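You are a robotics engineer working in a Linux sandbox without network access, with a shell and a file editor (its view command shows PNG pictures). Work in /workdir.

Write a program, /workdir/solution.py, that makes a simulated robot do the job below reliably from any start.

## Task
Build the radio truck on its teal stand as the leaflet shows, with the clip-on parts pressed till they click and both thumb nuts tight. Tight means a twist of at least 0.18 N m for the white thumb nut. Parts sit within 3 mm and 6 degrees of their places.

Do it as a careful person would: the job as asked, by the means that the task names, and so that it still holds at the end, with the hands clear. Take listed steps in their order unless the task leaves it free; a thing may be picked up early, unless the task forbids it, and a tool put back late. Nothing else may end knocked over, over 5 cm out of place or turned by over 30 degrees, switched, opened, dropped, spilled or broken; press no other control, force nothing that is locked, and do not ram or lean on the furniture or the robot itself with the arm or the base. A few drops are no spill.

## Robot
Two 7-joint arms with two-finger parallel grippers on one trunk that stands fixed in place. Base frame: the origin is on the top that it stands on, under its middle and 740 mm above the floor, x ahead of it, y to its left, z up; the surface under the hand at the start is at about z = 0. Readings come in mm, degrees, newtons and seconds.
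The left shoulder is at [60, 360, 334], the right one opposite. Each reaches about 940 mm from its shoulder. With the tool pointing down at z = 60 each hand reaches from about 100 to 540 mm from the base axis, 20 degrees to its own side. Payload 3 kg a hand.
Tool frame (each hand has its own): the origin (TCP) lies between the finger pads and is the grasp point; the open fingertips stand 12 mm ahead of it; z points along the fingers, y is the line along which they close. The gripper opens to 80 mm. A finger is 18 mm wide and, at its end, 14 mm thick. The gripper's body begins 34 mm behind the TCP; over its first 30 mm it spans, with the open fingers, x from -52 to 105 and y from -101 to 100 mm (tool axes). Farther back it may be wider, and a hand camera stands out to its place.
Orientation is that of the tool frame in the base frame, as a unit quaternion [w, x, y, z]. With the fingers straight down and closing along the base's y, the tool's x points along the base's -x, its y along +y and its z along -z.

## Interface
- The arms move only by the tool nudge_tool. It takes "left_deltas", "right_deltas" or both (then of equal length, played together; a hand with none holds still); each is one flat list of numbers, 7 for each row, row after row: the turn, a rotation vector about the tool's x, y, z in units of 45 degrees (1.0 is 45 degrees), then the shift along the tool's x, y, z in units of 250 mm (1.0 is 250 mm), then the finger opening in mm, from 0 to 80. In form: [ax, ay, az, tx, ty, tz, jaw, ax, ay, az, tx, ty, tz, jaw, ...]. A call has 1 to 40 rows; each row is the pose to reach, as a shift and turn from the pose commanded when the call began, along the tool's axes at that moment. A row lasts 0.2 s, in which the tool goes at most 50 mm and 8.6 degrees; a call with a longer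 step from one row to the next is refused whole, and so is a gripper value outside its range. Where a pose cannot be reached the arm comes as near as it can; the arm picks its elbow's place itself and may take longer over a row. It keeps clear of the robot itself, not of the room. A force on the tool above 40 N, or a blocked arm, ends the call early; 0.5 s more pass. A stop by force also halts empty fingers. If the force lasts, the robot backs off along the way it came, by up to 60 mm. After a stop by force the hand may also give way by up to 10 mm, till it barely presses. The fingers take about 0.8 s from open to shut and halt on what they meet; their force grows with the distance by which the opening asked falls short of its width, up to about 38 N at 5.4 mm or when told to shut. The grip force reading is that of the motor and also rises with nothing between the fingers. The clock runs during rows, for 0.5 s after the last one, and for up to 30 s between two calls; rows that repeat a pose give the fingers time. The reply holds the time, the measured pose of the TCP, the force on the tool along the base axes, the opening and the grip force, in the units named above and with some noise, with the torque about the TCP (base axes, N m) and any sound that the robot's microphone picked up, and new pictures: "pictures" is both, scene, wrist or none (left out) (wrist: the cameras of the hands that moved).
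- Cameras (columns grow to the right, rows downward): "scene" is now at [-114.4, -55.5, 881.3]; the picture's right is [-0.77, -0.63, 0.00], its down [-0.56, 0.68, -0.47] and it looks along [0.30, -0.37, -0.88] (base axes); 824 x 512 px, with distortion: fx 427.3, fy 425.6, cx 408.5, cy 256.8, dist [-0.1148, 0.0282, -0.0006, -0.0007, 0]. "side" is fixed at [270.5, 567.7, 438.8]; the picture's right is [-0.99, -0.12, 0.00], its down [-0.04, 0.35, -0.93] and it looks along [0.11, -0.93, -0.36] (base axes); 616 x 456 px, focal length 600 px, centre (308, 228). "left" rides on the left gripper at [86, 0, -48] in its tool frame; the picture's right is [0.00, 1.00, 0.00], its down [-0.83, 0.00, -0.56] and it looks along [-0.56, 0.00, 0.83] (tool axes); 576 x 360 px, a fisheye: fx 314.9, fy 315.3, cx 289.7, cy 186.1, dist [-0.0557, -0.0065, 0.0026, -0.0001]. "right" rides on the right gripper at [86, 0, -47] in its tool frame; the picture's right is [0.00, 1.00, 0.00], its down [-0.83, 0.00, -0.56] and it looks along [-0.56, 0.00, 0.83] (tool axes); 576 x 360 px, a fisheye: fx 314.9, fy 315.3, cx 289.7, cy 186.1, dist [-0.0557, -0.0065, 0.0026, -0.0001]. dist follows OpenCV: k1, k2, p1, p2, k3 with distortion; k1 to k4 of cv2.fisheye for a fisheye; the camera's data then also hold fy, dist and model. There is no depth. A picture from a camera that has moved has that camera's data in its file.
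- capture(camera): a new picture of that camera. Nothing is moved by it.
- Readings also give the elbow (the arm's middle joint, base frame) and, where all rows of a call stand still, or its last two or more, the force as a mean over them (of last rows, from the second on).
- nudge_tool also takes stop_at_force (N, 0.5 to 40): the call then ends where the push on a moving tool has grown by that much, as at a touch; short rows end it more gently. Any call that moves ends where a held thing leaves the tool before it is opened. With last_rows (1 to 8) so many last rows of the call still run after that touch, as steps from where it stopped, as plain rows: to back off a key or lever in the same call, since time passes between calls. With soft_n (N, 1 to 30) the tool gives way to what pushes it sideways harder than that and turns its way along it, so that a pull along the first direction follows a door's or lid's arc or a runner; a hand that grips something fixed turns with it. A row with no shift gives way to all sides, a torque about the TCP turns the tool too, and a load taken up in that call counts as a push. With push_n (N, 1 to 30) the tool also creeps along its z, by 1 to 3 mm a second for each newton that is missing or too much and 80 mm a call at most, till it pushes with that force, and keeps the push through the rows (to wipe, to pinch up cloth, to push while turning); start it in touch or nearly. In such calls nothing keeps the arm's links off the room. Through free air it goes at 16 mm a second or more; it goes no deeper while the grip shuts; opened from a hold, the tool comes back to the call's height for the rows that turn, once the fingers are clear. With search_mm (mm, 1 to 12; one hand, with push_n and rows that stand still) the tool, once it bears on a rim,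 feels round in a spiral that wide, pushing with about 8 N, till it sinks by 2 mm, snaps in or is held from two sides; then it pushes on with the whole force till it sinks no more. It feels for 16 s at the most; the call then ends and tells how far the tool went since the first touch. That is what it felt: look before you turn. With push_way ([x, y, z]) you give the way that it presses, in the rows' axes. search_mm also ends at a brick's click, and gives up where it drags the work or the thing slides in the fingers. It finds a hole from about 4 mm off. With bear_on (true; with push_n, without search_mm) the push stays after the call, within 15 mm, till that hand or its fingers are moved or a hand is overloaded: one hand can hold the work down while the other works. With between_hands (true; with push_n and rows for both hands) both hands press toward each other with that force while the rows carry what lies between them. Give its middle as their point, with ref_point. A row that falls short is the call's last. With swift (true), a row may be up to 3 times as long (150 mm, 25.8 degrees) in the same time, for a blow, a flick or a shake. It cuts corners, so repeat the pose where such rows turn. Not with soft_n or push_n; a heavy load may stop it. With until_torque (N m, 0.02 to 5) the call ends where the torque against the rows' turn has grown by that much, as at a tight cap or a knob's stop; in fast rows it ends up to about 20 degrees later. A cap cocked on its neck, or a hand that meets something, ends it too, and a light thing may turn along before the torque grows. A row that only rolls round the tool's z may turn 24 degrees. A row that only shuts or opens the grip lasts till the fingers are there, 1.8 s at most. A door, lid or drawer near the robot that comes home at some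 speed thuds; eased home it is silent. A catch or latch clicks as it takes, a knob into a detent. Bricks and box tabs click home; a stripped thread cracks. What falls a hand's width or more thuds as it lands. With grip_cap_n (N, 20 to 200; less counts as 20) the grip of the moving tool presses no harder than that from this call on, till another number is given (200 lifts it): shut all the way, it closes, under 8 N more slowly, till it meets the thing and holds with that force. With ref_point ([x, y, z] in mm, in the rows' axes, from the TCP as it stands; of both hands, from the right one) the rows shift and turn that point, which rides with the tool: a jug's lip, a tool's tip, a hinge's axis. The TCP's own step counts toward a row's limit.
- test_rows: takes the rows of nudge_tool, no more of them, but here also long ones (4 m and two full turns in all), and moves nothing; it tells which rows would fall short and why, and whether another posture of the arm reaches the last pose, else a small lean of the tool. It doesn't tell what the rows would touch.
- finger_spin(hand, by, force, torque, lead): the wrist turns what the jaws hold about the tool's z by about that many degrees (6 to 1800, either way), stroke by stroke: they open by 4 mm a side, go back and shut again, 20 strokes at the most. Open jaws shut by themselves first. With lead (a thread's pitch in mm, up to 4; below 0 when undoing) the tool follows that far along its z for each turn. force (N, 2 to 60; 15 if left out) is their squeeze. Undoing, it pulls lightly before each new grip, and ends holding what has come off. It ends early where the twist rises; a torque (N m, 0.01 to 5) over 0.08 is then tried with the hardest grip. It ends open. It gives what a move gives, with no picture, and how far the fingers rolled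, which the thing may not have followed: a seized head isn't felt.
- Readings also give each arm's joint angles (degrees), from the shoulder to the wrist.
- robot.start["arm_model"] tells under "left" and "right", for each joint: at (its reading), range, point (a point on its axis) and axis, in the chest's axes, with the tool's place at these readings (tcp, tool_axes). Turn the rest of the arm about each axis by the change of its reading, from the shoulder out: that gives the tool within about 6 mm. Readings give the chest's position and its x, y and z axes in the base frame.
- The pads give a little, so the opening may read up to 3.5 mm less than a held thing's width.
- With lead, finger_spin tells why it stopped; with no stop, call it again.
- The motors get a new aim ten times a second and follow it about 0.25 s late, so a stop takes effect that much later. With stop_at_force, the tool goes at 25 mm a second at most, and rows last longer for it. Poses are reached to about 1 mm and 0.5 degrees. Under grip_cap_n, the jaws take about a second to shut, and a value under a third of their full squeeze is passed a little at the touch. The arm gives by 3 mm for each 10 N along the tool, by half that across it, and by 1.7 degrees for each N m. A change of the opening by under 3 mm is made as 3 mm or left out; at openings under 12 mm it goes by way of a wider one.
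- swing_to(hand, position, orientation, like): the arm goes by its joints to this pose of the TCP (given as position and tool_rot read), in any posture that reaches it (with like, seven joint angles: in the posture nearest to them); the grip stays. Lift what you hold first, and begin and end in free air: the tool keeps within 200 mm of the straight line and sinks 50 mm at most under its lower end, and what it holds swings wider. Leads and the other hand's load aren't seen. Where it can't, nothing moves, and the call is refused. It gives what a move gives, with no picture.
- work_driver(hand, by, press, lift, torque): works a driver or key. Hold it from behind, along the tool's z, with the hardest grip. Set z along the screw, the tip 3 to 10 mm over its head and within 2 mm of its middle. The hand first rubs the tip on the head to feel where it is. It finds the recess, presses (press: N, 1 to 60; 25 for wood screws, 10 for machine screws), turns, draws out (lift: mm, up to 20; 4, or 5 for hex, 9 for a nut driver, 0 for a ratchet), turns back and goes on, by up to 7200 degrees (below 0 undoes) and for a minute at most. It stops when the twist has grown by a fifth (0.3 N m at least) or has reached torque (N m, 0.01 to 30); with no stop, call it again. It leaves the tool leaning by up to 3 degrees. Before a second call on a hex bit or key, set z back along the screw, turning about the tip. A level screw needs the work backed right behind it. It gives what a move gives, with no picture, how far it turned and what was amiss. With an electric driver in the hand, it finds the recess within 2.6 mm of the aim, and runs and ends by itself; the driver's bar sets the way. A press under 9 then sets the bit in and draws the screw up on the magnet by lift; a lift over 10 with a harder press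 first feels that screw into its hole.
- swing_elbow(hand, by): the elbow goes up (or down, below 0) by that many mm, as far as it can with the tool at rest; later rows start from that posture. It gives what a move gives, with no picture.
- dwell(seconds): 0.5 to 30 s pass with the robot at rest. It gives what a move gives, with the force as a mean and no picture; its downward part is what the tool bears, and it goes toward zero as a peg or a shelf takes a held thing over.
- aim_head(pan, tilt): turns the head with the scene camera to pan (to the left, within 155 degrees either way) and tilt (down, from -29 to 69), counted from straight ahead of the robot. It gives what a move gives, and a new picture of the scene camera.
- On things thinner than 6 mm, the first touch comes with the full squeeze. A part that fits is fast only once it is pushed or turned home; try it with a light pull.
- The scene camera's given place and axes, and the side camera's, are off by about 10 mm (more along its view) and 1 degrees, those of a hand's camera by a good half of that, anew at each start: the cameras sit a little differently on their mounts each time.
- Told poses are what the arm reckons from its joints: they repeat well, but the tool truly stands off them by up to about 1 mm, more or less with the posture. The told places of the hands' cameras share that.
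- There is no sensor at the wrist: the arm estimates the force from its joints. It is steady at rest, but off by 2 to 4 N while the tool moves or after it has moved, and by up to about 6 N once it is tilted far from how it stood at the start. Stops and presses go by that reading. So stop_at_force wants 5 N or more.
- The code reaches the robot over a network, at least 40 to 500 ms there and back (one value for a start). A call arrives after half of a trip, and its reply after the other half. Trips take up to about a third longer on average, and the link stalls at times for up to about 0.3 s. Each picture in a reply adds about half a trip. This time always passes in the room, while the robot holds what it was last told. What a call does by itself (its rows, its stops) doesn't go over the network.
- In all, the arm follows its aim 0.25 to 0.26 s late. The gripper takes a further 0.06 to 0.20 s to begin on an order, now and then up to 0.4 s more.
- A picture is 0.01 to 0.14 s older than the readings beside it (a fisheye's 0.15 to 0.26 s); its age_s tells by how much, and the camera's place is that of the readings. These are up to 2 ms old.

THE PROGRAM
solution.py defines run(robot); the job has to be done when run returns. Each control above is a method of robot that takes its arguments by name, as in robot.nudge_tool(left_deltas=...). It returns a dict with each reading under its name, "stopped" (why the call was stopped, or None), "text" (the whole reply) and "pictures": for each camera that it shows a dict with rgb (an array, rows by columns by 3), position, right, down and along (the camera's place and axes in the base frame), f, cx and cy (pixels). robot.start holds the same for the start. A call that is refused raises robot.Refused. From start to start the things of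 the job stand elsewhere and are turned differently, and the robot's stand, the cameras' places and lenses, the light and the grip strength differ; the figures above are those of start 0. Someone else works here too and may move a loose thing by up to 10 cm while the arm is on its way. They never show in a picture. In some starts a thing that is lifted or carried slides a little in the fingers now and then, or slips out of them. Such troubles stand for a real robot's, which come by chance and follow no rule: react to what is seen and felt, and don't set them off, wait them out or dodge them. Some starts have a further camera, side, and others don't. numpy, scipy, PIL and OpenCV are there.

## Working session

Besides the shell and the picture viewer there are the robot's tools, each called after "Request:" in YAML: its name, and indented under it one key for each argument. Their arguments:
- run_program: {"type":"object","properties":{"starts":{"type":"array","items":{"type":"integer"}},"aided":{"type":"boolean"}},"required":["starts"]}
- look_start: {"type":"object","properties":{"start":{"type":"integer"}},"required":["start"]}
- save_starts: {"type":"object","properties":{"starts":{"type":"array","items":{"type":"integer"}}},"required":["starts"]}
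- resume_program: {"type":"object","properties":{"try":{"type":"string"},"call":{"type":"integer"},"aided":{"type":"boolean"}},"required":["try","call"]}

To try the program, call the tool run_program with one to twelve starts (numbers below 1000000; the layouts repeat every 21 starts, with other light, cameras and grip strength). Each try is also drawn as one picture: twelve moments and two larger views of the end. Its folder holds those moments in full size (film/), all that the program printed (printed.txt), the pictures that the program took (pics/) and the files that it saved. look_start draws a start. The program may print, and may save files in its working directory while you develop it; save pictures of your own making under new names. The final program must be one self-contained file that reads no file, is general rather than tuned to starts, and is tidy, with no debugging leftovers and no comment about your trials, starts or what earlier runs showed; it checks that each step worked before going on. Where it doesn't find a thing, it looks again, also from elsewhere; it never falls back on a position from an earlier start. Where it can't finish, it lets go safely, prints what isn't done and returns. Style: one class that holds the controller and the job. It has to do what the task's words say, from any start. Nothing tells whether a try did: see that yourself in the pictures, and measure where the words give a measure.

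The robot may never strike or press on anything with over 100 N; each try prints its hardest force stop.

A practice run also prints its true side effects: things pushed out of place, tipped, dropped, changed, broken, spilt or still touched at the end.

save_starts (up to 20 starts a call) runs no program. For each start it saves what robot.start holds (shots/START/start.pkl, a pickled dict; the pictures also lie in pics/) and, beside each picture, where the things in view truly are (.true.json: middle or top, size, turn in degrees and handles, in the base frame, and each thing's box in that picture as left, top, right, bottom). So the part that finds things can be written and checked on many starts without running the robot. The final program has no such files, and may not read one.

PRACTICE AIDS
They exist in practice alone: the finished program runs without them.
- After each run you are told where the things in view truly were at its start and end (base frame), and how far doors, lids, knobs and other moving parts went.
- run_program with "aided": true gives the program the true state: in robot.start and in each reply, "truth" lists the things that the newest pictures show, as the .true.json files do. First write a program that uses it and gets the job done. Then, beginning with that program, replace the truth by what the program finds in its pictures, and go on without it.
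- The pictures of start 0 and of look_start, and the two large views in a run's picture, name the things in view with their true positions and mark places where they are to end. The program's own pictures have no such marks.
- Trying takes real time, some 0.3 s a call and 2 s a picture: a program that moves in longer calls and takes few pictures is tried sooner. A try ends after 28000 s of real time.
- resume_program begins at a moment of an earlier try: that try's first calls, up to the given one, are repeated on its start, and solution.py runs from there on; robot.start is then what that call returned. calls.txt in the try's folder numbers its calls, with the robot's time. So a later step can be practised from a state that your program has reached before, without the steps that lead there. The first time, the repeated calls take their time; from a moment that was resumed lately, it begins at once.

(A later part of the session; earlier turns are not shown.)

```bash
cd /workdir; cat src/45_grip.py src/60_plan.py
```

```text
# ---------------------------------------------------------------- ways to hold a part, and room for the hand

# Where the pads may pinch a part: the point between them, the heading of their line, its length and a cost.
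PINCHES = {
    "chassis": [((x, 0, 7), 0, 51.8, 0.1 + abs(x) / 120) for x in (0, -20, 20, -36, 36, -48, 48)]
               + [((s * 104, 0, 6), 0, 51.8, 2.5) for s in BOTH] + [((s * 90, 0, 45), 90, 5.8, 3) for s in BOTH],
    "motor": [((3, 3.4, 13), 0, 32.4, 0.2), ((-3, 3.4, 13), 0, 32.4, 0.2), ((0, 3.4, 8), 0, 32.4, 0.6)]
             + [((0, y, 13), 90, 16.8, abs(y - 1) / 15) for y in (1, -7, 8)],
    "battery": [((x, 0, 11), 0, 26.2, abs(x) / 40) for x in (0, -10, 10)] + [((10, 0, 5), 0, 26.2, 0.6)]
               + [((0, y, 11), 90, 45.2, 0.2 + y / 20) for y in (0, 7)],
    "receiver": [((0, 0, 10), 0, 31.6, 0), ((0, 0, 10), 90, 21.6, 0.1), ((0, 8, 11), 90, 21.6, 0.5)]
                + [((5, 0, z), 0, 31.6, 0.5) for z in (5, 11)],
    "geared axle": [((0, s * 43, 0), 90, 55.2, 0) for s in BOTH],
    "plain axle": [((0, 43, 0), 90, 55.2, 0)],
    "bumper": [((-4, 0, 7), 0, 57.6, 0.3), ((-10, 0, 7), 0, 57.6, 0.2), ((4, 0, 7), 0, 52, 0), ((-11, 0, 3), 0, 57.6, 0.6)]
              + [((-4.2, y, 7), 90, 24.3, 0.4) for y in (-17, 0, 17)],
    "bull bar": [((10, 0, 7), 0, 57.2, 0.2), ((-4, 0, 5), 0, 51.8, 0), ((12.8, 0, 22), 0, 39.2, 0.8)]
                + [((4.4, y, 5), 90, 24.8, 0.5) for y in (-17, 0, 17)],
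    "body": [((x, 0, 10), 0, 55.4, abs(x - 10) / 120) for x in (10, -10, 30, -30)] + [((55, 0, 24), 0, 55.4, 0.4)],
    "spare wheel": [((0, 0, 10), 0, 53.6, 0)],
    "nut": [((0, 0, 8), 0, 25.8, 0)],
    "roll bar": [((0, 0, z), 0, 50.6, cost) for z, cost in ((30, 0), (38, 0.1), (46, 0.3))] + [((0, 0, 5), 0, 53.6, 0.5)]
                + [((0, 18, 5), 90, 17.6, 1)],
    "seat": [((0, 0, 8), 0, 33.8, 0), ((-8, 0, 18), 0, 33.4, 0.6), ((0, 0, 7), 90, 25.8, 0.8)]
            + [((0, y, 7), 90, 25.8, 1) for y in (-11, 11)],
    "exhaust": [((0, 0, z), 0, 14, cost) for z, cost in ((17, 0), (23, 0.1), (10, 0.2))],
    "aerial": [((0, 0, 86), 0, 5.8, 0.2), ((0, 0, 11), 0, 13.8, 0), ((0, 0, 15), 0, 13.8, 0.3)],
    "cab": [((x, 0, z), 0, 53.6, cost) for x in (0, -8) for z, cost in ((28, 0), (36, 0.1))] + [((0, 0, 17), 90, 69.4, 0.8)],
    "beacon": [((0, 0, 8), 0, 14.6, 0), ((0, 0, 4), 0, 14.6, 0.6)],
}
# Parts that are held by a soft tyre, which gives by up to 20 mm in the grip.
AXLES = ("geared axle", "plain axle")
# Where the fingertips may press a part home: the point, the radius of a small top there, and the fingers' opening.
PRESSES = {
    "motor": [((0, 1, 19.6), 0, 0)], "receiver": [((0, 0, 16), 0, 0)],
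    "bumper": [((-1, 0, 12), 0, 0)], "bull bar": [((12.8, 0, 37.8), 0, 0)], "roll bar": [((0, 0, 58.3), 0, 0)],
    "seat": [((6, 0, 11.6), 0, 0)], "exhaust": [((0, 0, 41.9), 4, 0)], "aerial": [((0, 0, 91.2), 3, 0)],
    "cab": [((-14, 0, 48.3), 0, 0)], "beacon": [((0, 0, 15.4), 6, 0)],
}
# The gap on each side of the part, the margin round the fingers, and what so little room costs.
TAKING = ((8, 5, 0), (6, 3, 0.15), (4, 2, 0.5), (3, 1, 1.2))
LEAVING = ((4, 3, 0), (2.5, 2, 0.2), (2, 0, 1.0))
TOUCHING = ((0, 3, 0), (0, 1, 0.6))
STEEPEST = 75


def thinned(solids, spacing):
    shape = make_shape(solids, spacing)
    return np.vstack([shape.edges, thinned_points(shape.skin, spacing)])


FINGER = thinned(hand_solids(0)[2:4], 4.5)
PALM = thinned(hand_solids(0)[4:6] + hand_solids(0)[7:], 12)


def make_holds(shape, pinches):
    """The tool frames, in the part's frame, at which the hand can hold it, with their widths, costs and bearings."""
    holds = []
    for point, heading, width, cost in pinches:
        hand = make_hull(hand_solids(width + 2))
        hand.planes[hand.first[4]:, 3] -= 2
        for flip, lean in np.ndindex(2, 45):
            angle = (lean * 8 + 180) % 360 - 180
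            for side, depth in [(side, depth) for side in (0, -4.5, 4.5) for depth in (4, 7, 9.5)]:
                frame = shift(*point) @ turn("z", heading + 180 * flip) @ DOWN @ turn("y", angle) @ shift(side, 0, -depth)
                holds.append((frame, width, cost + abs(side) / 25 + (depth - 4) ** 2 / 70, heading * 90 + flip * 45 + lean, hand))
    frames, widths, costs, bearings, hands = zip(*holds)
    return Record(frames=np.array(frames), widths=np.array(widths), costs=np.array(costs), bearings=np.array(bearings),
                  hands=hands, shape=shape)


def touch_frames(presses):
    """The tool frames and openings with which the fingertips rest on these points: a small top under one, else their low edge."""
    frames, openings = [], []
    for point, radius, opening in presses:
        for yaw, lean in np.ndindex(2 if opening else 12, 11):
            angle = 9 * lean - 45
            tip = (0, 6, -12) if radius else (8.5 * np.sign(angle), 0, -12)
            frames.append(shift(z=radius * np.tan(np.radians(abs(angle)))) @ shift(*point) @ turn("z", yaw * (180 if opening else 30))
                          @ DOWN @ turn("y", angle) @ shift(*tip))
            openings.append(opening)
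    return np.array(frames), np.array(openings, float)


def give(frame, force):
    """How far beyond the frame the tool has to aim to push down with that force; the arm is softest along the tool."""
    return 0.18 * force * ([0, 0, -1] - frame[2, 2] * frame[:3, 2])


def peck_places():
    """Level shifts that cover the doubt about where the studs are, from the middle out and now and then back there."""
    def ring(radius, first, step):
        return [radius * turn("z", angle)[:3, 0] for angle in range(first, 360, step)]

    middle = [np.zeros(3)]
    return middle + ring(1.6, 0, 120) + middle + ring(1.6, 60, 120) + ring(2.8, 30, 60) + ring(3.2, 0, 60) + middle


def leans(shape, starts, pose):
    """Turns that leave a part, brought from one of the starts, short of the resting pose, into which it will then drop back."""
    found = {0: np.eye(4)}
    for axis in np.cross(starts[:, 2, :3], pose[2, :3]) if (starts[:, 2, :3] @ pose[2, :3]).max() < 0.8 else ():
        for angle in (12, 24, 36) if abs(unit(axis)[:2]).max() > 0.995 else ():
            ups = [pose[2, :3] @ twist(np.r_[0, 0, 0, unit(axis) * (angle + more)])[:3, :3] for more in (0, 10, 12)]
            if (np.diff(((shape.centre - shape.corners) @ np.transpose(ups)).max(0)) > 0).all():
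                found[(*unit(axis).round(), angle)] = twist(np.r_[0, 0, 0, unit(axis) * angle])
    return list(found.values())


def hold_fits(holds, index):
    """Whether the shut hand touches the part with its pads alone."""
    return depths(holds.hands[index], apply(inv(holds.frames[index]), holds.shape.skin)).min() > 0


def make_relief(things, fixtures, spots, slant=np.zeros(2)):
    """The height of the fixtures and of the (shape, frame) things over each mm of the table round the spots.

    Heights are taken along lines that lean by the slant (mm aside for each mm up)."""
    reach = 190 + 200 * abs(slant)
    low = spots.min(0) - reach
    size = ((spots.max(0) + reach - low) // 4 + 1).astype(int)
    origins = np.c_[low + 2 + 4 * np.mgrid[:size[0], :size[1]].reshape(2, -1).T + 400 * slant, np.full(size.prod(), 400)]
    heights = []
    for batch in np.array_split(origins, len(origins) // 5000 + 1):
        enter, leave = cast(fixtures, batch, -np.r_[slant, 1][None])
        heights.append(np.where((enter < leave) & (leave > 0), np.maximum(400 - enter, 0), 0).max(1))
    heights = np.kron(np.concatenate(heights).reshape(size), np.ones((4, 4))).astype(np.float32)
    for shape, frame in things:
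        points = apply(frame, np.vstack([shape.skin, shape.edges]))
        cells = (points[:, :2] - points[:, 2:] * slant - low).astype(int)
        inside = ((cells >= 0) & (cells < heights.shape)).all(1)
        np.maximum.at(heights, tuple(cells[inside].T), points[inside, 2])
    return Record(low=low, slant=slant, widened={0: cv2.morphologyEx(heights, cv2.MORPH_CLOSE, np.ones((3, 3)))})


def headroom(relief, frames, points, margin):
    """For each frame, how high its lowest points stay over all that lies within the margin of them."""
    if margin not in relief.widened:
        kernel = cv2.getStructuringElement(cv2.MORPH_ELLIPSE, (2 * margin + 1,) * 2)
        relief.widened[margin] = cv2.dilate(relief.widened[0], kernel)
    shear = shift(*-relief.low)[:3]
    shear[:2, 2] = -relief.slant
    points, rooms = np.c_[points, np.ones(len(points))].T.astype(np.float32), []
    for batch in np.array_split((shear @ frames).astype(np.float32), len(frames) // 200 + 1):
        x, y, z = batch.transpose(1, 0, 2) @ points
        rooms.append((z - relief.widened[margin][x.astype(np.int32), y.astype(np.int32)]).min(1))
    return np.concatenate(rooms)


def tilt_costs(rows, lean):
    """From the z rows of tool frames, what it costs that the tool leans; inf where that is by more than lean,
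    where its fingers would not close level, or where it would touch the table."""
    tilts = np.degrees(np.arccos(np.clip(-rows[..., 2], -1, 1)))
    lowest = (rows @ np.array([(-9, 0, 12, 1), (9, 0, 12, 1), (92, 0, -43, 1), (-53, 0, -40, 1)]).T).min(-1)
    return np.where((tilts < lean) & (abs(rows[..., 1]) < 0.45) & (lowest > 0.9), (tilts / 50) ** 2, np.inf)


def least_costs(holds, frames, costs, lean):
    """For each hold, the least that it can cost at one of the part's frames."""
    order = np.argsort(np.broadcast_to(costs, len(frames)))
    chosen = order[np.unique(frames[order, 2].round(3) + 0.0, axis=0, return_index=True)[1]]
    return (tilt_costs(frames[chosen, 2] @ holds.frames, lean) + np.broadcast_to(costs, len(frames))[chosen]).min(1)


def room_costs(relief, frames, widths, levels, lean=STEEPEST):
    """For a hand let down from above to each frame: what its room costs (inf if it has none), and the gap to open by."""
    size, widths = frames.shape[:-2], np.broadcast_to(widths, frames.shape[:-2]).ravel()
    frames = frames.reshape(-1, 4, 4)
    costs, gaps = np.full(len(frames), np.inf), np.zeros(len(frames))
    tilts = tilt_costs(frames[:, 2], lean)
    chosen = np.flatnonzero(np.isfinite(tilts))
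    for gap, margin, cost in levels:
        gaps[chosen] = np.minimum(gap, 39.8 - widths[chosen] / 2)
        aside = (widths[chosen] / 2 + gaps[chosen])[:, None, None] * (shift(y=1) - np.eye(4))
        room = np.minimum(*(headroom(relief, frames[chosen] @ (np.eye(4) + s * aside), FINGER * [1, s, 1], margin) for s in BOTH))
        costs[chosen[room > 0.9]] = cost + np.maximum(0, 2.5 - room[room > 0.9]) / 6
        chosen = chosen[room <= 0.9]
    chosen = np.flatnonzero(np.isfinite(costs))
    room = headroom(relief, frames[chosen], PALM, 8)
    costs[chosen] += np.where(room > 3, np.maximum(0, 12 - room) / 18, np.inf)
    return (costs + tilts).reshape(size), gaps.reshape(size)

    # ------------------------------------------------------------ planning a move

    def approach(self, arm, frames, costs, load=None, neighbour=PARK, slant=np.zeros(2)):
        """The best way down to one of the tool frames: its index, cost, lowest posture and hovering posture; or None."""
        low, high = self.gauge(arm, None, True, neighbour), self.gauge(arm, load, False, neighbour)
        distances = norm((frames[:, :3, 3] - 207 * frames[:, :3, 2])[:, :2] - arm.chain.points[0, :2], axis=1)
        for failed, frame in self.failures:
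            alike = (norm(frames[:, :3, 3] - frame[:3, 3], axis=1) < 25) & ((frames * frame)[:, :3, :3].sum((1, 2)) > 2.8)
            costs = costs + 1.2 * alike * (failed is arm)
        chosen = np.flatnonzero(np.isfinite(costs) & (distances < 850))
        chosen = chosen[np.argsort(costs[chosen] + strain(distances[chosen]))[:24]]
        if len(chosen) == 0:
            return None
        joints, extra = self.postures(arm, frames[chosen], low)
        extra += costs[chosen, None]
        for goal, style in np.argwhere(np.isfinite(extra))[np.argsort(extra[np.isfinite(extra)])[:8]]:
            way = [shift(*rise * slant, rise) @ frames[chosen[goal]] for rise in range(15, 250, 15)]
            line, miss = follow(arm.chain, joints[goal, style], way)
            fine, (room, robot) = np.cumprod((miss < 0.5) & (np.minimum(*low(line)) > 6)), high(line)
            hovers = np.flatnonzero(fine * (room > 12) * (robot > min(5, robot[0] - 2)) * (np.arange(len(line)) > 2))
            if len(hovers):
                hover = line[hovers[(np.minimum(robot, 25) - np.arange(len(line)))[hovers].argmax()]]
                return Record(index=chosen[goal], goal=frames[chosen[goal]], cost=extra[goal, style], slant=slant,
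                              posture=joints[goal, style], hover=hover)
        return None

    def plan(self, part, starts, targets, things, lean=STEEPEST, arms=None):
        """The cheapest way for an arm to take the part from one of the starts to one of the targets, or None.

        starts and targets are each frames and their costs; at the target the tool leans by at most lean."""
        holds, best = self.holds[part.kind], None
        bounds = holds.costs + least_costs(holds, *starts, STEEPEST) + least_costs(holds, *targets, lean)
        if np.isinf(bounds.min()):
            return None
        middles = [(frames @ np.r_[part.shape.middle, 1])[:, :2] for frames in (starts[0], targets[0])]
        spans = [np.vstack([each - part.shape.radius, each + part.shape.radius]) for each in middles]
        there = make_relief(things, self.fixtures, spans[1])
        slants, corners = np.array([(0, 0), (0, 0.8), (0, -0.8), (0.8, 0)]), apply(starts[0][0], part.shape.corners)[:, :2]
        rooms = [depths(self.fixtures, np.c_[corners + 50 * slant, np.full(len(corners), 90)]).min() for slant in slants]
        for slant in slants[(rooms >= rooms[0]) & ((rooms[0] < 60) | ~slants.any(1))]:
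            around = make_relief(things, self.fixtures, spans[0], slant)
            for bearing in dict.fromkeys(holds.bearings[np.argsort(bounds)[:np.isfinite(bounds).sum()]]):
                group = np.flatnonzero((holds.bearings == bearing) & np.isfinite(bounds))
                if best and bounds[group].min() > best.cost - 0.4:
                    break
                taking, gaps = room_costs(around, starts[0][:, None] @ holds.frames[group], holds.widths[group], TAKING)
                taking += np.reshape(starts[1], (-1, 1))
                possible = np.isfinite(taking.min(0))
                group, taking, gaps = group[possible], taking[:, possible], gaps[:, possible]
                leaving, slacks = room_costs(there, targets[0][:, None] @ holds.frames[group], holds.widths[group], LEAVING, lean)
                leaving += np.reshape(targets[1], (-1, 1))
                costs = holds.costs[group] + taking.min(0) + leaving.min(0)
                chosen = next((i for i in np.argsort(costs) if np.isfinite(costs[i]) and hold_fits(holds, group[i])), None)
                for arm in arms or self.arms if chosen is not None and not (best and costs[chosen] > best.cost - 0.2) else ():
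                    index, hold = group[chosen], holds.frames[group[chosen]]
                    pick = self.approach(arm, starts[0] @ hold, taking[:, chosen], (part.shape, inv(hold)), slant=slant)
                    place = pick and self.approach(arm, targets[0] @ hold, leaving[:, chosen], (part.shape, inv(hold)))
                    if place and not (best and holds.costs[index] + pick.cost + place.cost > best.cost):
                        best = Record(arm=arm, cost=holds.costs[index] + pick.cost + place.cost, pick=pick, place=place,
                                      start=starts[0][pick.index], target=targets[0][place.index], hold=hold,
                                      width=holds.widths[index], gap=gaps[pick.index, chosen], slack=slacks[place.index, chosen])
            if best:
                break
        return best

    def seat_frame(self, part):
        carrier = part.carrier
        return (carrier.frame if carrier.state == "fitted" else self.seat_frame(carrier)) @ part.seat

    def things_then(self, part):
        """What else will stand about when the part's turn comes."""
        waiting = [each for each in self.parts[:part.step] if each.state != "fitted"]
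        return self.things(part, *waiting) + [(each.shape, self.seat_frame(each)) for each in waiting]

    def plan_fitting(self, part, starts=None):
        """The plan that takes the part straight to its seat when its turn comes, from where it lies or from one of the starts."""
        symmetries, seat = part.shape.symmetries, self.seat_frame(part)
        arms = [self.arms[int(seat[1, 3] < self.stand.frame[1, 3])]] if part.kind in OUTBOARD else self.arms
        lean = 2 if part.kind == "nut" else 66 if part.kind in CLIPPED else 26
        return self.plan(part, starts or (part.frame @ symmetries, 0), (seat @ symmetries, 0), self.things_then(part), lean, arms)

    def spot_costs(self, part, spots, turns):
        """For each spot of the table and each of the part's frames about it, how hemmed in it would lie there, and its room."""
        things = self.things(part) + [(each.shape, self.seat_frame(each)) for each in self.parts if each.state != "fitted"]
        relief = make_relief(things, self.fixtures, spots)
        low, tall = (cv2.distanceTransform((relief.widened[0] < height).astype(np.uint8), cv2.DIST_L2, 3) for height in (2, 44))
        points = thinned_points(part.shape.skin, 8) @ turns[:, :3, :3].transpose(0, 2, 1) + turns[:, None, :3, 3]
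        cells = (spots[:, None, None] + points[..., :2] - relief.low).astype(int)
        room = low[cells[..., 0], cells[..., 1]].min(2)
        costs = np.maximum(0, 1 - tall[tuple((spots - relief.low).astype(int).T)] / 125) + norm(spots - part.frame[:2, 3], axis=1) / 1500
        return costs[:, None] + 2 * np.maximum(0, 1 - room / (70 if points[..., 2].max() > 44 else 35)) ** 2, room

    def free_spots(self, part, pose, shunned=None):
        """Frames at which the part could rest in this pose on the best free spots of the table, and their costs."""
        (x, y), turns = self.stand.frame[:2, 3], spins("z", 12) @ pose
        spots = np.mgrid[130:x + 170:15, max(self.wall + 80, y - 480):self.border - 30:15].reshape(2, -1).T
        costs, room = self.spot_costs(part, spots, turns)
        costs[room < 10] = np.inf
        if shunned:
            high = apply(pose, part.shape.corners)[:, 2].max() > 44
            costs[cdist(spots, apply(shunned.frame, shunned.shape.corners)[:, :2]).min(1) < (130 if high else 65)] = np.inf
        left, right = (strain(norm(spots - arm.chain.points[0, :2], axis=1)) for arm in self.arms)
        free, chosen = costs.min(1), []
        for strains in [left + right, left, left + right, right] * 3:
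            if np.isfinite(free.min()):
                chosen.append((free + 2 * strains).argmin())
                free[norm(spots - spots[chosen[-1]], axis=1) < 60] = np.inf
        pairs = [(spot, yaw) for spot in chosen for yaw in range(12) if costs[spot, yaw] < costs[spot].min() + 1]
        return (np.reshape([shift(*spots[spot]) @ turns[yaw] for spot, yaw in pairs], (-1, 4, 4)),
                np.array([costs[pair] for pair in pairs]))

    def plan_setting(self, part, starts, frames, costs, things):
        """The plan that sets the part down at one of the frames; one that is being turned over may be let go leaning."""
        turns = leans(part.shape, starts[0], frames[0])
        targets = np.concatenate([frames @ each for each in turns])
        targets[:, 2, 3] = -(targets[:, 2, :3] @ part.shape.corners.T).min(1)
        extra = [apart(each, np.eye(4))[1] / 15 for each in turns]
        plan = self.plan(part, starts, (targets, np.add.outer(extra, costs).ravel()), things)
        if plan:
            plan.rest = frames[plan.place.index % len(frames)]
        return plan

    def plan_shift(self, part, shunned=None):
        """A plan that puts the part on a free spot, turned if need be, from where its way is easier; or None.

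        Its "after" is the cost of the move that would follow: to its seat, or else to a handier pose."""
        here, things = (part.frame @ part.shape.symmetries, 0), self.things(part)
        poses = [template.pose for template in part.shape.templates]
        now = max(range(len(poses)), key=lambda index: (here[0][:, 2, :3] @ poses[index][2, :3]).max())
        quarters = [index for index, pose in enumerate(poses) if abs(pose[2, 0]) > 0.95 and poses[now][2, 2] < -0.3]
        spots = {index: self.free_spots(part, poses[index], shunned) for index in {now, 0, *quarters}}

        def onward(starts, goal):
            if goal is None:
                return self.plan_fitting(part, starts)
            return self.plan_setting(part, starts, spots[goal][0][::2], spots[goal][1][::2] + 2, self.things_then(part))

        routes = [(now, None)] * (part.kind in UNSTEADY) + [(0, None), (now, None)]
        routes += [(index, goal) for index in [now] * (now != 0) + quarters for goal in (None, 0)] + [(now, index) for index in quarters]
        for index, goal in dict.fromkeys(routes):
            frames, costs = spots[index]
            for _ in range(4 if len(spots[goal or 0][0]) else 0):
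                after = len(frames) and index == now and onward((frames, costs), goal)
                chosen = [after.pick.index] if after else np.arange(len(frames) * (index != now))
                plan = len(chosen) and self.plan_setting(part, here, frames[chosen], costs[chosen], things)
                if not (plan or after):
                    break
                after = after or onward((plan.rest[None], 0), goal)
                if plan and after:
                    plan.after = after.cost - costs[chosen[0]] * (index == now)
                    return plan
                rest = norm(frames[:, :2, 3] - (plan.rest if plan else frames[chosen[0]])[:2, 3], axis=1) > 40
                frames, costs = frames[rest], costs[rest]
        plan = shunned and len(spots[now][0]) and self.plan_setting(part, here, *spots[now], things)
        if plan:
            plan.after = 20
        return plan or None

    def blocker(self, part):
        """A loose part that leaves the hand too little room at this one, or None."""
        here = part.frame @ part.shape.symmetries, 0
        tree, gaps = cKDTree(apply(part.frame, part.shape.skin)[:, :2]), []
        others = [each for each in self.parts if each.state == "loose" and each is not part]
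        for each in others:
            points = apply(each.frame, each.shape.skin)
            gaps.append((tree.query(points[:, :2])[0] / np.where(points[:, 2] > 42, 130, 45)).min())
        near = [others[index] for index in np.argsort(gaps) if gaps[index] < 1]
        for count in range(len(near) + 1):
            if self.plan(part, here, (here[0], 0), self.things(part, *near[:count])):
                return near[count - 1] if count else None
        return None

    def plan_drag(self, part):
        """How the fingertips, resting on a part, can draw it along the table to where it has more room; or None."""
        skin, centre = apply(part.frame, part.shape.skin), apply(part.frame, part.shape.centre) * [1, 1, 0]
        tops = skin[np.argsort(-skin[:, 2])]
        tops = tops[np.unique(((tops - centre)[:, :2] * 3 / part.shape.radius).round(), axis=0, return_index=True)[1]]
        steps = spins("z", 24)[:, None, :3, 0] * np.arange(0, 97, 6)[:, None]
        frames, swept = np.array([[shift(*step) for step in line] for line in steps]), steps[:, :, None] + thinned_points(skin, 5)
        tree = cKDTree(np.vstack([apply(frame, shape.skin) for shape, frame in self.things(part)]))
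        gaps = np.minimum(tree.query(swept)[0], depths(self.fixtures, swept.reshape(-1, 3)).min(1).reshape(swept.shape[:3])).min(2)
        spots = (centre + steps)[..., :2].reshape(-1, 2)
        costs = self.spot_costs(part, spots, (shift(*-centre) @ part.frame)[None])[0].reshape(gaps.shape)
        relief = make_relief(self.things(part), self.fixtures, spots)
        for points in np.split(tops[np.argsort(norm(tops - centre, axis=1))], (2, 8, 20))[:3]:
            for arm in self.by_reach(centre) if len(points) else ():
                plan = self.plan_touch(arm, np.eye(4), [(point, 0, 0) for point in points])
                if plan:
                    free = np.isfinite(room_costs(relief, frames @ plan.goal, 0, TOUCHING)[0]) & (gaps > min(gaps[0, 0] - 1, 5))
                    for line, fine in zip(frames, free):
                        joints, miss = follow(arm.chain, plan.posture, line @ plan.goal)
                        fine &= (miss < 0.5) & (np.minimum(*self.gauge(arm, None, True, PARK)(joints)) > 6)
                    gains = (costs[0, 0] - costs) * np.cumprod(free, 1)
                    if gains.max() > 0.15:
                        plan.step = frames.reshape(-1, 4, 4)[gains.argmax()]
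                        return plan
        return None

    def truck_distance(self, part):
        """How far the part lies from the outline of the finished truck."""
        points = abs(apply(inv(self.stand.frame) @ part.frame, part.shape.skin)[:, :2]) - [128, 54]
        return norm(np.maximum(points, 0), axis=1).min()
```

```bash
cd /workdir; cat src/70_handle.py src/80_job.py dev/full.py dev/wrap.py
```

```text
    # ------------------------------------------------------------ taking and leaving parts

    def still_fits(self, part, plan, goal):
        """Whether the planned way down still serves if it leads to this goal."""
        change = max(np.divide(apart(plan.pick.goal, goal), (4, 12)))
        relief = make_relief(self.things(part), self.fixtures, goal[None, :2, 3], plan.pick.slant)
        return change < 1 or (change < 3 and np.isfinite(room_costs(relief, goal, plan.width, [(plan.gap, 1, 0)])[0]))

    def take(self, part, plan):
        """Looks at the part again, grips it as planned and lifts it. Tells whether it hangs in the hand."""
        arm, opening = plan.arm, plan.width + 2 * plan.gap
        part.frame = plan.start
        if not self.hover(arm, plan.pick):
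            return False
        arm.jaw = opening
        for height, options in ((40, {}), (0, {"stop_at_force": 12})):
            if not self.check_place(part, [self.look(arm)]):
                return False
            goal = part.frame @ plan.hold
            if not self.still_fits(part, plan, goal):
                self.note("replan", apart(plan.pick.goal, goal))
                return False
            if not self.glide(arm, shift(*height * arm.slant, height) @ goal, rest=2, **options):
                return self.shun(arm, plan.pick)
        width = self.set_jaw(arm, 0)
        miss = untwist(inv(goal) @ self.tool(arm))
        self.note("shut", width, plan.width, self.state[arm.name + "_grasp_force"], miss)
        if not -2 < plan.width - width < (24 if part.kind in AXLES else 4):
            self.set_jaw(arm, opening)
            part.views = []
            self.check_place(part, self.look_closely(part))
            return self.shun(arm, plan.pick)
        part.grip, part.width = plan.hold @ twist(miss * [1, 0, 1, 0, 1, 0]), plan.width
        part.state, part.home, part.squeezed, arm.load = "held", False, width, part
        part.marks = imprint(self.look(arm), part.shape, arm.aim @ inv(part.grip), self.truck())
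        plan.pick.goal = self.draw_out(arm) @ goal
        plan.start = plan.pick.goal @ inv(plan.hold)
        self.retreat(arm)
        return True

    def draw_out(self, arm):
        """If the part just gripped lies on the table under the truck, draws it out by the shortest way. Gives that shift."""
        part, spot = arm.load, arm.aim[None, :2, 3]
        points = apply(inv(part.grip), thinned_points(part.shape.skin, 4))
        steps = np.array([shift(x, y, 2) for x in range(-72, 73, 6) for y in range(-72, 73, 6)])
        if apply(arm.aim, points)[:, 2].min() < 10:
            spots, finger = np.vstack([spot - part.shape.radius, spot + part.shape.radius]), FINGER + [0, part.width / 2, 0]
            under = headroom(make_relief(self.truck(), self.easel, spots), steps @ arm.aim, points, 3) < -1
            if under[len(steps) // 2]:
                points = np.vstack([points, finger, finger * [1, -1, 1]])
                hemmed = headroom(make_relief(self.things(), self.fixtures, spots), steps @ arm.aim, points, 3) < -1
                step = steps[np.argmin(norm(steps[:, :2, 3], axis=1) + 200 * under + 30 * hemmed)]
                self.note("draw out", step[:2, 3])
                self.glide(arm, shift(z=2) @ arm.aim)
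                self.glide(arm, shift(*step[:2, 3]) @ arm.aim, pace=8, stop_at_force=12)
        return shift(*arm.aim[:2, 3] - spot[0])

    def let_go(self, arm, slack, state, frame):
        part, arm.load = arm.load, None
        part.frame, part.state, part.views = frame, state, []
        for opening in np.r_[np.arange(self.state[arm.name + "_gripper_width"] + 6, part.width + 1, 4), part.width + 2 * slack]:
            self.set_jaw(arm, opening)
        self.retreat(arm)

    def set_down(self, arm, goal, slack, frame):
        """Lowers the held part till it bears on the table, at the goal at the latest, and leaves it there."""
        self.glide(arm, shift(*25 * arm.slant, 25) @ goal, stop_at_force=20)
        self.glide(arm, shift(z=-0.5) @ goal, rest=2, stop_at_force=9)
        self.let_go(arm, slack, "loose", frame)

    def put_back(self, plan):
        """Returns the held part to where it was taken from or, if no way leads there, puts it down."""
        arm = plan.arm
        self.note("put back")
        if any(self.hover(arm, plan.pick) for _ in range(3)):
            return self.set_down(arm, plan.pick.goal, plan.gap, plan.start)
        return self.put_down(arm)

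    def put_down(self, arm):
        """Leaves the held part on whatever lies under the hand."""
        frame, arm.top = arm.aim @ inv(arm.load.grip), arm.aim[2, 3]
        self.glide(arm, shift(z=-apply(frame, arm.load.shape.corners)[:, 2].min()) @ arm.aim, pace=10, stop_at_force=8)
        self.let_go(arm, 4, "lost", arm.aim @ inv(arm.load.grip))

    def carry(self, plan):
        """Brings the held part over its planned place and gives a picture from there; puts it back if that fails or it has slid far."""
        arm, part = plan.arm, plan.arm.load
        if self.hover(arm, plan.place):
            view = self.check_grip(arm)
            distance, angle = apart(part.grip, plan.hold)
            if distance < 8 and angle < 12 and (part.kind in AXLES or abs(view.opening - part.squeezed) < 2.5):
                return view
        self.shun(arm, plan.pick)
        return self.put_back(plan)

    def drag(self, part, plan):
        """Rests the fingertips on the part and draws it along the table. It may turn or lag, so it then counts as lost."""
        arm = plan.arm
        if self.hover(arm, plan) and self.check_place(part, [self.look(arm)]) and self.reach_down(plan, plan.goal):
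            self.sink(arm, shift(z=-4) @ plan.goal)
            start = shift(*give(arm.aim, 7)) @ arm.aim
            self.glide(arm, start, rest=1)
            self.note("drag", part.kind, plan.step[:2, 3], self.force(arm))
            self.glide(arm, plan.step @ start, pace=5, stop_at_force=20)
            self.note("dragged", arm.aim[:3, 3] - start[:3, 3], self.force(arm))
            part.frame, part.state = shift(*(arm.aim - start)[:2, 3]) @ part.frame, "lost"
        self.retreat(arm)

    def move(self, part, plan):
        if self.take(part, plan) and self.carry(plan):
            self.set_down(plan.arm, plan.target @ part.grip, plan.slack, plan.rest)

    # ------------------------------------------------------------ the job

    def shift_aside(self, part, better_than=np.inf, shunned=None):
        """Moves the part to a better spot, or else one that blocks it, or else drags it. Tells whether anything was tried."""
        plan, action = self.plan_shift(part, shunned), self.move
        if plan is None and better_than == np.inf:
            other = not shunned and self.blocker(part)
            if other and self.shift_aside(other, shunned=part):
                return True
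            plan, action = self.plan_drag(part), self.drag
        elif plan and plan.after > better_than:
            return False
        if plan:
            self.note("shift", part.kind, plan.arm.name, plan.cost, *((plan.after, plan.rest[:2, 3]) if action == self.move else ()))
            self.attempt(action, part, plan)
        return bool(plan)

    def ready(self, part):
        """Shifts parts till this one can go straight to its seat, and gives the plan for that, or None."""
        for _ in range(6):
            if part.state != "loose":
                break
            plan = self.plan_fitting(part)
            if (plan and plan.cost < 2.6) or not self.shift_aside(part, plan.cost - 0.8 if plan else np.inf):
                return plan
        return None

    def clear_site(self):
        """Moves away the parts that the truck would cover or hem in."""
        for part in sorted(self.parts[1:], key=lambda each: each.state == "loose" and -apply(each.frame, each.shape.corners)[:, 2].max()):
            for _ in range(4):
                if part.state != "loose" or self.truck_distance(part) > 110:
                    break
                plan = self.plan_fitting(part) if self.truck_distance(part) > (70 if part.kind == "aerial" else 12) else None
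                if plan and plan.cost < 3:
                    break
                before = part.frame
                if not self.shift_aside(part, plan.cost - 0.8 if plan else np.inf) or (plan and apart(before, part.frame)[0] > 30):
                    break

    def choose_twin(self, part):
        """Of two like parts that are still to be fitted, makes the handier one the part."""
        twin = next((each for each in self.parts[part.step + 1:] if each.kind == part.kind), None)
        if twin and twin.state == part.state == "loose":
            costs = []
            for _ in range(2):
                costs.append(sum(plan.cost if plan else 6 for plan in map(self.plan_fitting, (part, twin))))
                if len(costs) == 1 or costs[1] > costs[0]:
                    part.frame, part.views, twin.frame, twin.views = twin.frame, twin.views, part.frame, part.views

    def attempt(self, action, *arguments):
        """Carries an action out, and then looks for the parts that have slipped or gone missing on the way."""
        known = [part for part in self.parts if part.state != "lost"]
        try:
            action(*arguments)
        except InterruptedError as slip:
            print(slip)
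        for part in known:
            if part.state == "lost":
                self.seek(part)

    def advance(self, part):
        """Does what is next for a part that is not yet home."""
        if part.state == "lost":
            return self.seek(part)
        if part.state == "fitted":
            return self.retighten(part) if part.kind == "nut" else self.thumb(part)
        self.choose_twin(part)
        plan = self.ready(part)
        if plan:
            self.note("==", part.kind, plan.arm.name, plan.cost, untwist(plan.hold @ inv(DOWN)).round().astype(int).tolist(),
                      plan.gap, plan.slack, [int(np.degrees(np.arccos(-way.goal[2, 2]))) for way in (plan.pick, plan.place)])
            views, before = self.preview(part, plan), self.parts[:part.step]
            for each in before if part.kind == "body" and views else ():
                if each.kind in AXLES + ("battery",):
                    self.inspect(each, views)
            if all(each.home for each in before) and self.take(part, plan):
                self.deliver(part, plan, views)
        elif part.state == "loose":
            self.note("no plan", part.kind, part.frame[:3, 3], part.frame[2, :3])
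            views = self.look_closely(part)
            self.check_place(part, views)
            self.review(views)

    def assemble(self):
        """Fits the parts in the leaflet's order, till all are home or one has failed too often."""
        for part in iter(lambda: next((each for each in self.parts if not each.home), None), None):
            part.tries += 3 if part.state == "lost" else 1
            if part.tries > 12:
                break
            self.attempt(self.advance, part)

    def prepare(self):
        """Finds the parts and clears the site. Tells whether there is a stand to build on."""
        if not self.find_stand():
            return False
        self.take_stock()
        for part in self.parts:
            if part.state == "lost":
                self.seek(part)
        self.clear_site()
        return True

    def build(self):
        try:
            if self.prepare():
                self.assemble()
        finally:
            self.finish()

    def finish(self):
        """Puts down what is still held, takes the hands clear and says what is not done."""
        for arm in self.arms:
            if arm.load:
                self.attempt(self.put_down, arm)
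            self.park(arm)
        missing = [kind for step, (kind, _, _) in enumerate(STEPS) if step >= len(self.parts) or not self.parts[step].home]
        print("Not fitted: " + ", ".join(missing) if missing else "The truck is built.")


def run(robot):
    TruckBuilder(robot).build()
import sys,os; sys.path.insert(0,'/workdir/dev')
from wrap import *
run=runner(lambda b: b.build())
"development wrapper: logs calls and pictures"
from sol import *
import pickle,time,traceback,copy,glob
np.set_printoptions(suppress=True,precision=2,linewidth=200)
def strip(v):
    return Record(**{k:x for k,x in vars(v).items() if k not in('smooth','fields','image')})
def dress(v):
    if v.rgb.ndim<3: v.rgb=cv2.imdecode(v.rgb,1)
    if not hasattr(v,'image'): v.image=(v.rgb.tobytes(),v.rgb.shape)
    return v
def fmt(x):
    if isinstance(x,(float,np.floating)): return '%.2f'%x
    if isinstance(x,(tuple,list,np.ndarray)): return '['+' '.join(('%.1f'%y if len(x)>2 else fmt(y)) if isinstance(y,(float,np.floating)) else fmt(y) for y in x)+']'
    return str(x)
class Counting:
    def __init__(s,robot,b): s.__dict__.update(robot=robot,b=b)
    def __getattr__(s,name):
        x=getattr(s.robot,name)
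        if name in('Refused','reply') or not callable(x): return x
        def f(**k):
            r=x(**k); s.b.n+=1; return r
        return f
class Dev(TruckBuilder):
    quiet=(); loud=False
    def __init__(s,robot):
        s.t0=time.time(); s.n=0; s.trace=[]; s.truth=[]; s.views=[]
        if 'left' not in robot.start.get('pictures',{}) or 'right' not in robot.start['pictures']: robot.start['pictures']=pickle.load(open('/workdir/shots/0/start.pkl','rb'))['pictures']
        super().__init__(Counting(robot,s))
    def note(s,*a):
        if a[0] not in s.quiet: s.log(s.n,*map(fmt,a))
    def log(s,*a):
        if s.loud: print(*a)
        else:
            with open('log.txt','a') as f: print(*a,file=f)
    def call(s,control,**k):
        try: r=super().call(control,**k)
        except InterruptedError:
            s.log(s.n,'  SLIP',(s.state['stopped'] or '')[:50],[l for l in s.state['text'].splitlines() if l.startswith('heard')]); raise
        if r['stopped']=='refused': s.log(s.n,'  refused',control,k.get('hand')); return r
        s.trace.append(control[0] if k.get('pictures','none')=='none' else 'P')
        if r.get('truth'): s.truth=r['truth']
        if r['stopped']: s.log(s.n,'  stopped',control[:5],r['stopped'][:95].replace('stopped in row','row').replace('the force on the tool changed by as much as was asked','touch').split(';')[0])
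        for l in r['text'].splitlines():
            if l.startswith('heard'): s.log(s.n,'  ',l)
        return r
    def arrived(s,arm,goal):
        ok=super().arrived(arm,goal)
        if not ok and not s.state['stopped']: s.note('  short',arm.name,s.tool(arm)[:3,3],s.tool(arm)[:3,3]-goal[:3,3],apart(s.tool(arm),goal)[1],s.joints(arm).round().astype(int).tolist(),[l[l.find('('):][:90] for l in s.state['text'].splitlines() if 'short' in l or 'reach' in l][:1])
        return ok
    def set_room(s,*a): s.room=a; super().set_room(*a)
    def look(s,arm):
        v=super().look(arm); v.hand=arm.name; v.n=s.n; w=strip(v); w.truth=s.truth; w.rgb=cv2.imencode('.png',np.ascontiguousarray(v.rgb))[1]
        w.things=[(p.kind,p.frame.copy() if p.state!='held' else s.tool([a for a in s.arms if a.load is p][0])@inv(p.grip),p.state) for p in s.parts+[s.stand] if p.state!='lost']
        with open('views.pkl','ab') as f: pickle.dump(w,f)
        return v
    def save(s):
        parts=[{k:(x if k!='views' else [v.n for v in x]) for k,x in vars(p).items() if k not in('shape','carrier')} for p in s.parts]
        arms=[dict(top=a.top,slant=a.slant,jaw=a.jaw,correction=a.correction,aim=a.aim,camera=a.camera,load=[i for i,p in enumerate(s.parts) if p is a.load]) for a in s.arms]
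        pickle.dump(dict(n=s.n,parts=parts,arms=arms,stand=s.stand.frame,room=s.room,extra=getattr(s,'extra',None),parents=getattr(s,'parents',[]),failures=[(a.name,g) for a,g in s.failures],first=[v.n for v in s.first_views],places=[([k for k in s.kit if s.kit[k] is h][0],f) for h,f in s.first_places],phantoms=s.phantoms,joints=[s.joints(a) for a in s.arms]),open('state%d.pkl'%s.n,'wb'))
    def load(s,run,n):
        d=pickle.load(open(glob.glob(f'/workdir/runs/{run}*/state{n}.pkl')[0],'rb')); s.n=d['n']; s.set_stand(d['stand']); s.set_room(*(d['room'] if len(d['room'])==3 else (d['room'][0],[(c[:,0].min(),c[:,1].min(),c[:,1].max()) for c in d['room'][2].corners.reshape(-1,8,3)],d['room'][1]))); s.extra=d['extra']; s.parents=d.get('parents',[])+[(run,n)]; s.saved=d
        pool={v.n:v for r,m in s.parents for v in views_of(r) if v.n<=m}; get=lambda v:dress(v) if not isinstance(v,int) else get(pool[v])
        for v in pool.values(): v.frame=v.told@d['arms'][v.hand=='right']['correction']; v.blockers[0]=(s.screens,np.eye(4))
        s.failures=[(s.arms[a=='right'],g) for a,g in d.get('failures',[])]
        s.first_views=[get(v) for v in d.get('first',[])]; s.first_places=[(s.kit[k],f) for k,f in d.get('places',[])]; s.phantoms=d.get('phantoms',[])
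        for p,(kind,carrier,place) in zip(d['parts'],STEPS):
            q=Record(**{'tries':0,'home':p['state']=='fitted','frame':None,**p}); q.shape=s.kit[kind]; q.carrier=next(x for x in s.parts+[s.stand] if x.kind==carrier); q.seat=shift(*place); q.step=len(s.parts); q.views=[get(v) for v in p.get('views',[])]; s.parts.append(q)
        for a,x in zip(s.arms,d['arms']):
            vars(a).update(x); a.load=s.parts[x['load'][0]] if x['load'] else None
    def advance(s,p):
        s.note('--',p.kind,p.tries,'%.0fs'%(time.time()-s.t0)); return super().advance(p)
    def attempt(s,*a):
        s.save(); return super().attempt(*a)
    def report(s):
        import resource; print('calls',s.n,'%.0f s'%(time.time()-s.t0),'cpu %.0f'%time.process_time(),'MB',resource.getrusage(0).ru_maxrss//1000)
    def part(s,kind,i=0): return [p for p in s.parts if p.kind==kind][i]
    def force(s,arm): return np.array(s.state[arm.name+'_contact_force'],float)
def views_of(run):
    f=glob.glob(f'/workdir/runs/{run}*/views.pkl'); out=[]
    if not f: return out
    f=open(f[0],'rb')
    while True:
        try: x=pickle.load(f)
        except EOFError: return out
        out+=x if isinstance(x,list) else [x]
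def runner(body,cls=Dev):
    def run(robot):
        b=cls(robot)
        try: body(b)
        except Exception: print(traceback.format_exc()[-900:])
        b.report()
    return run
```

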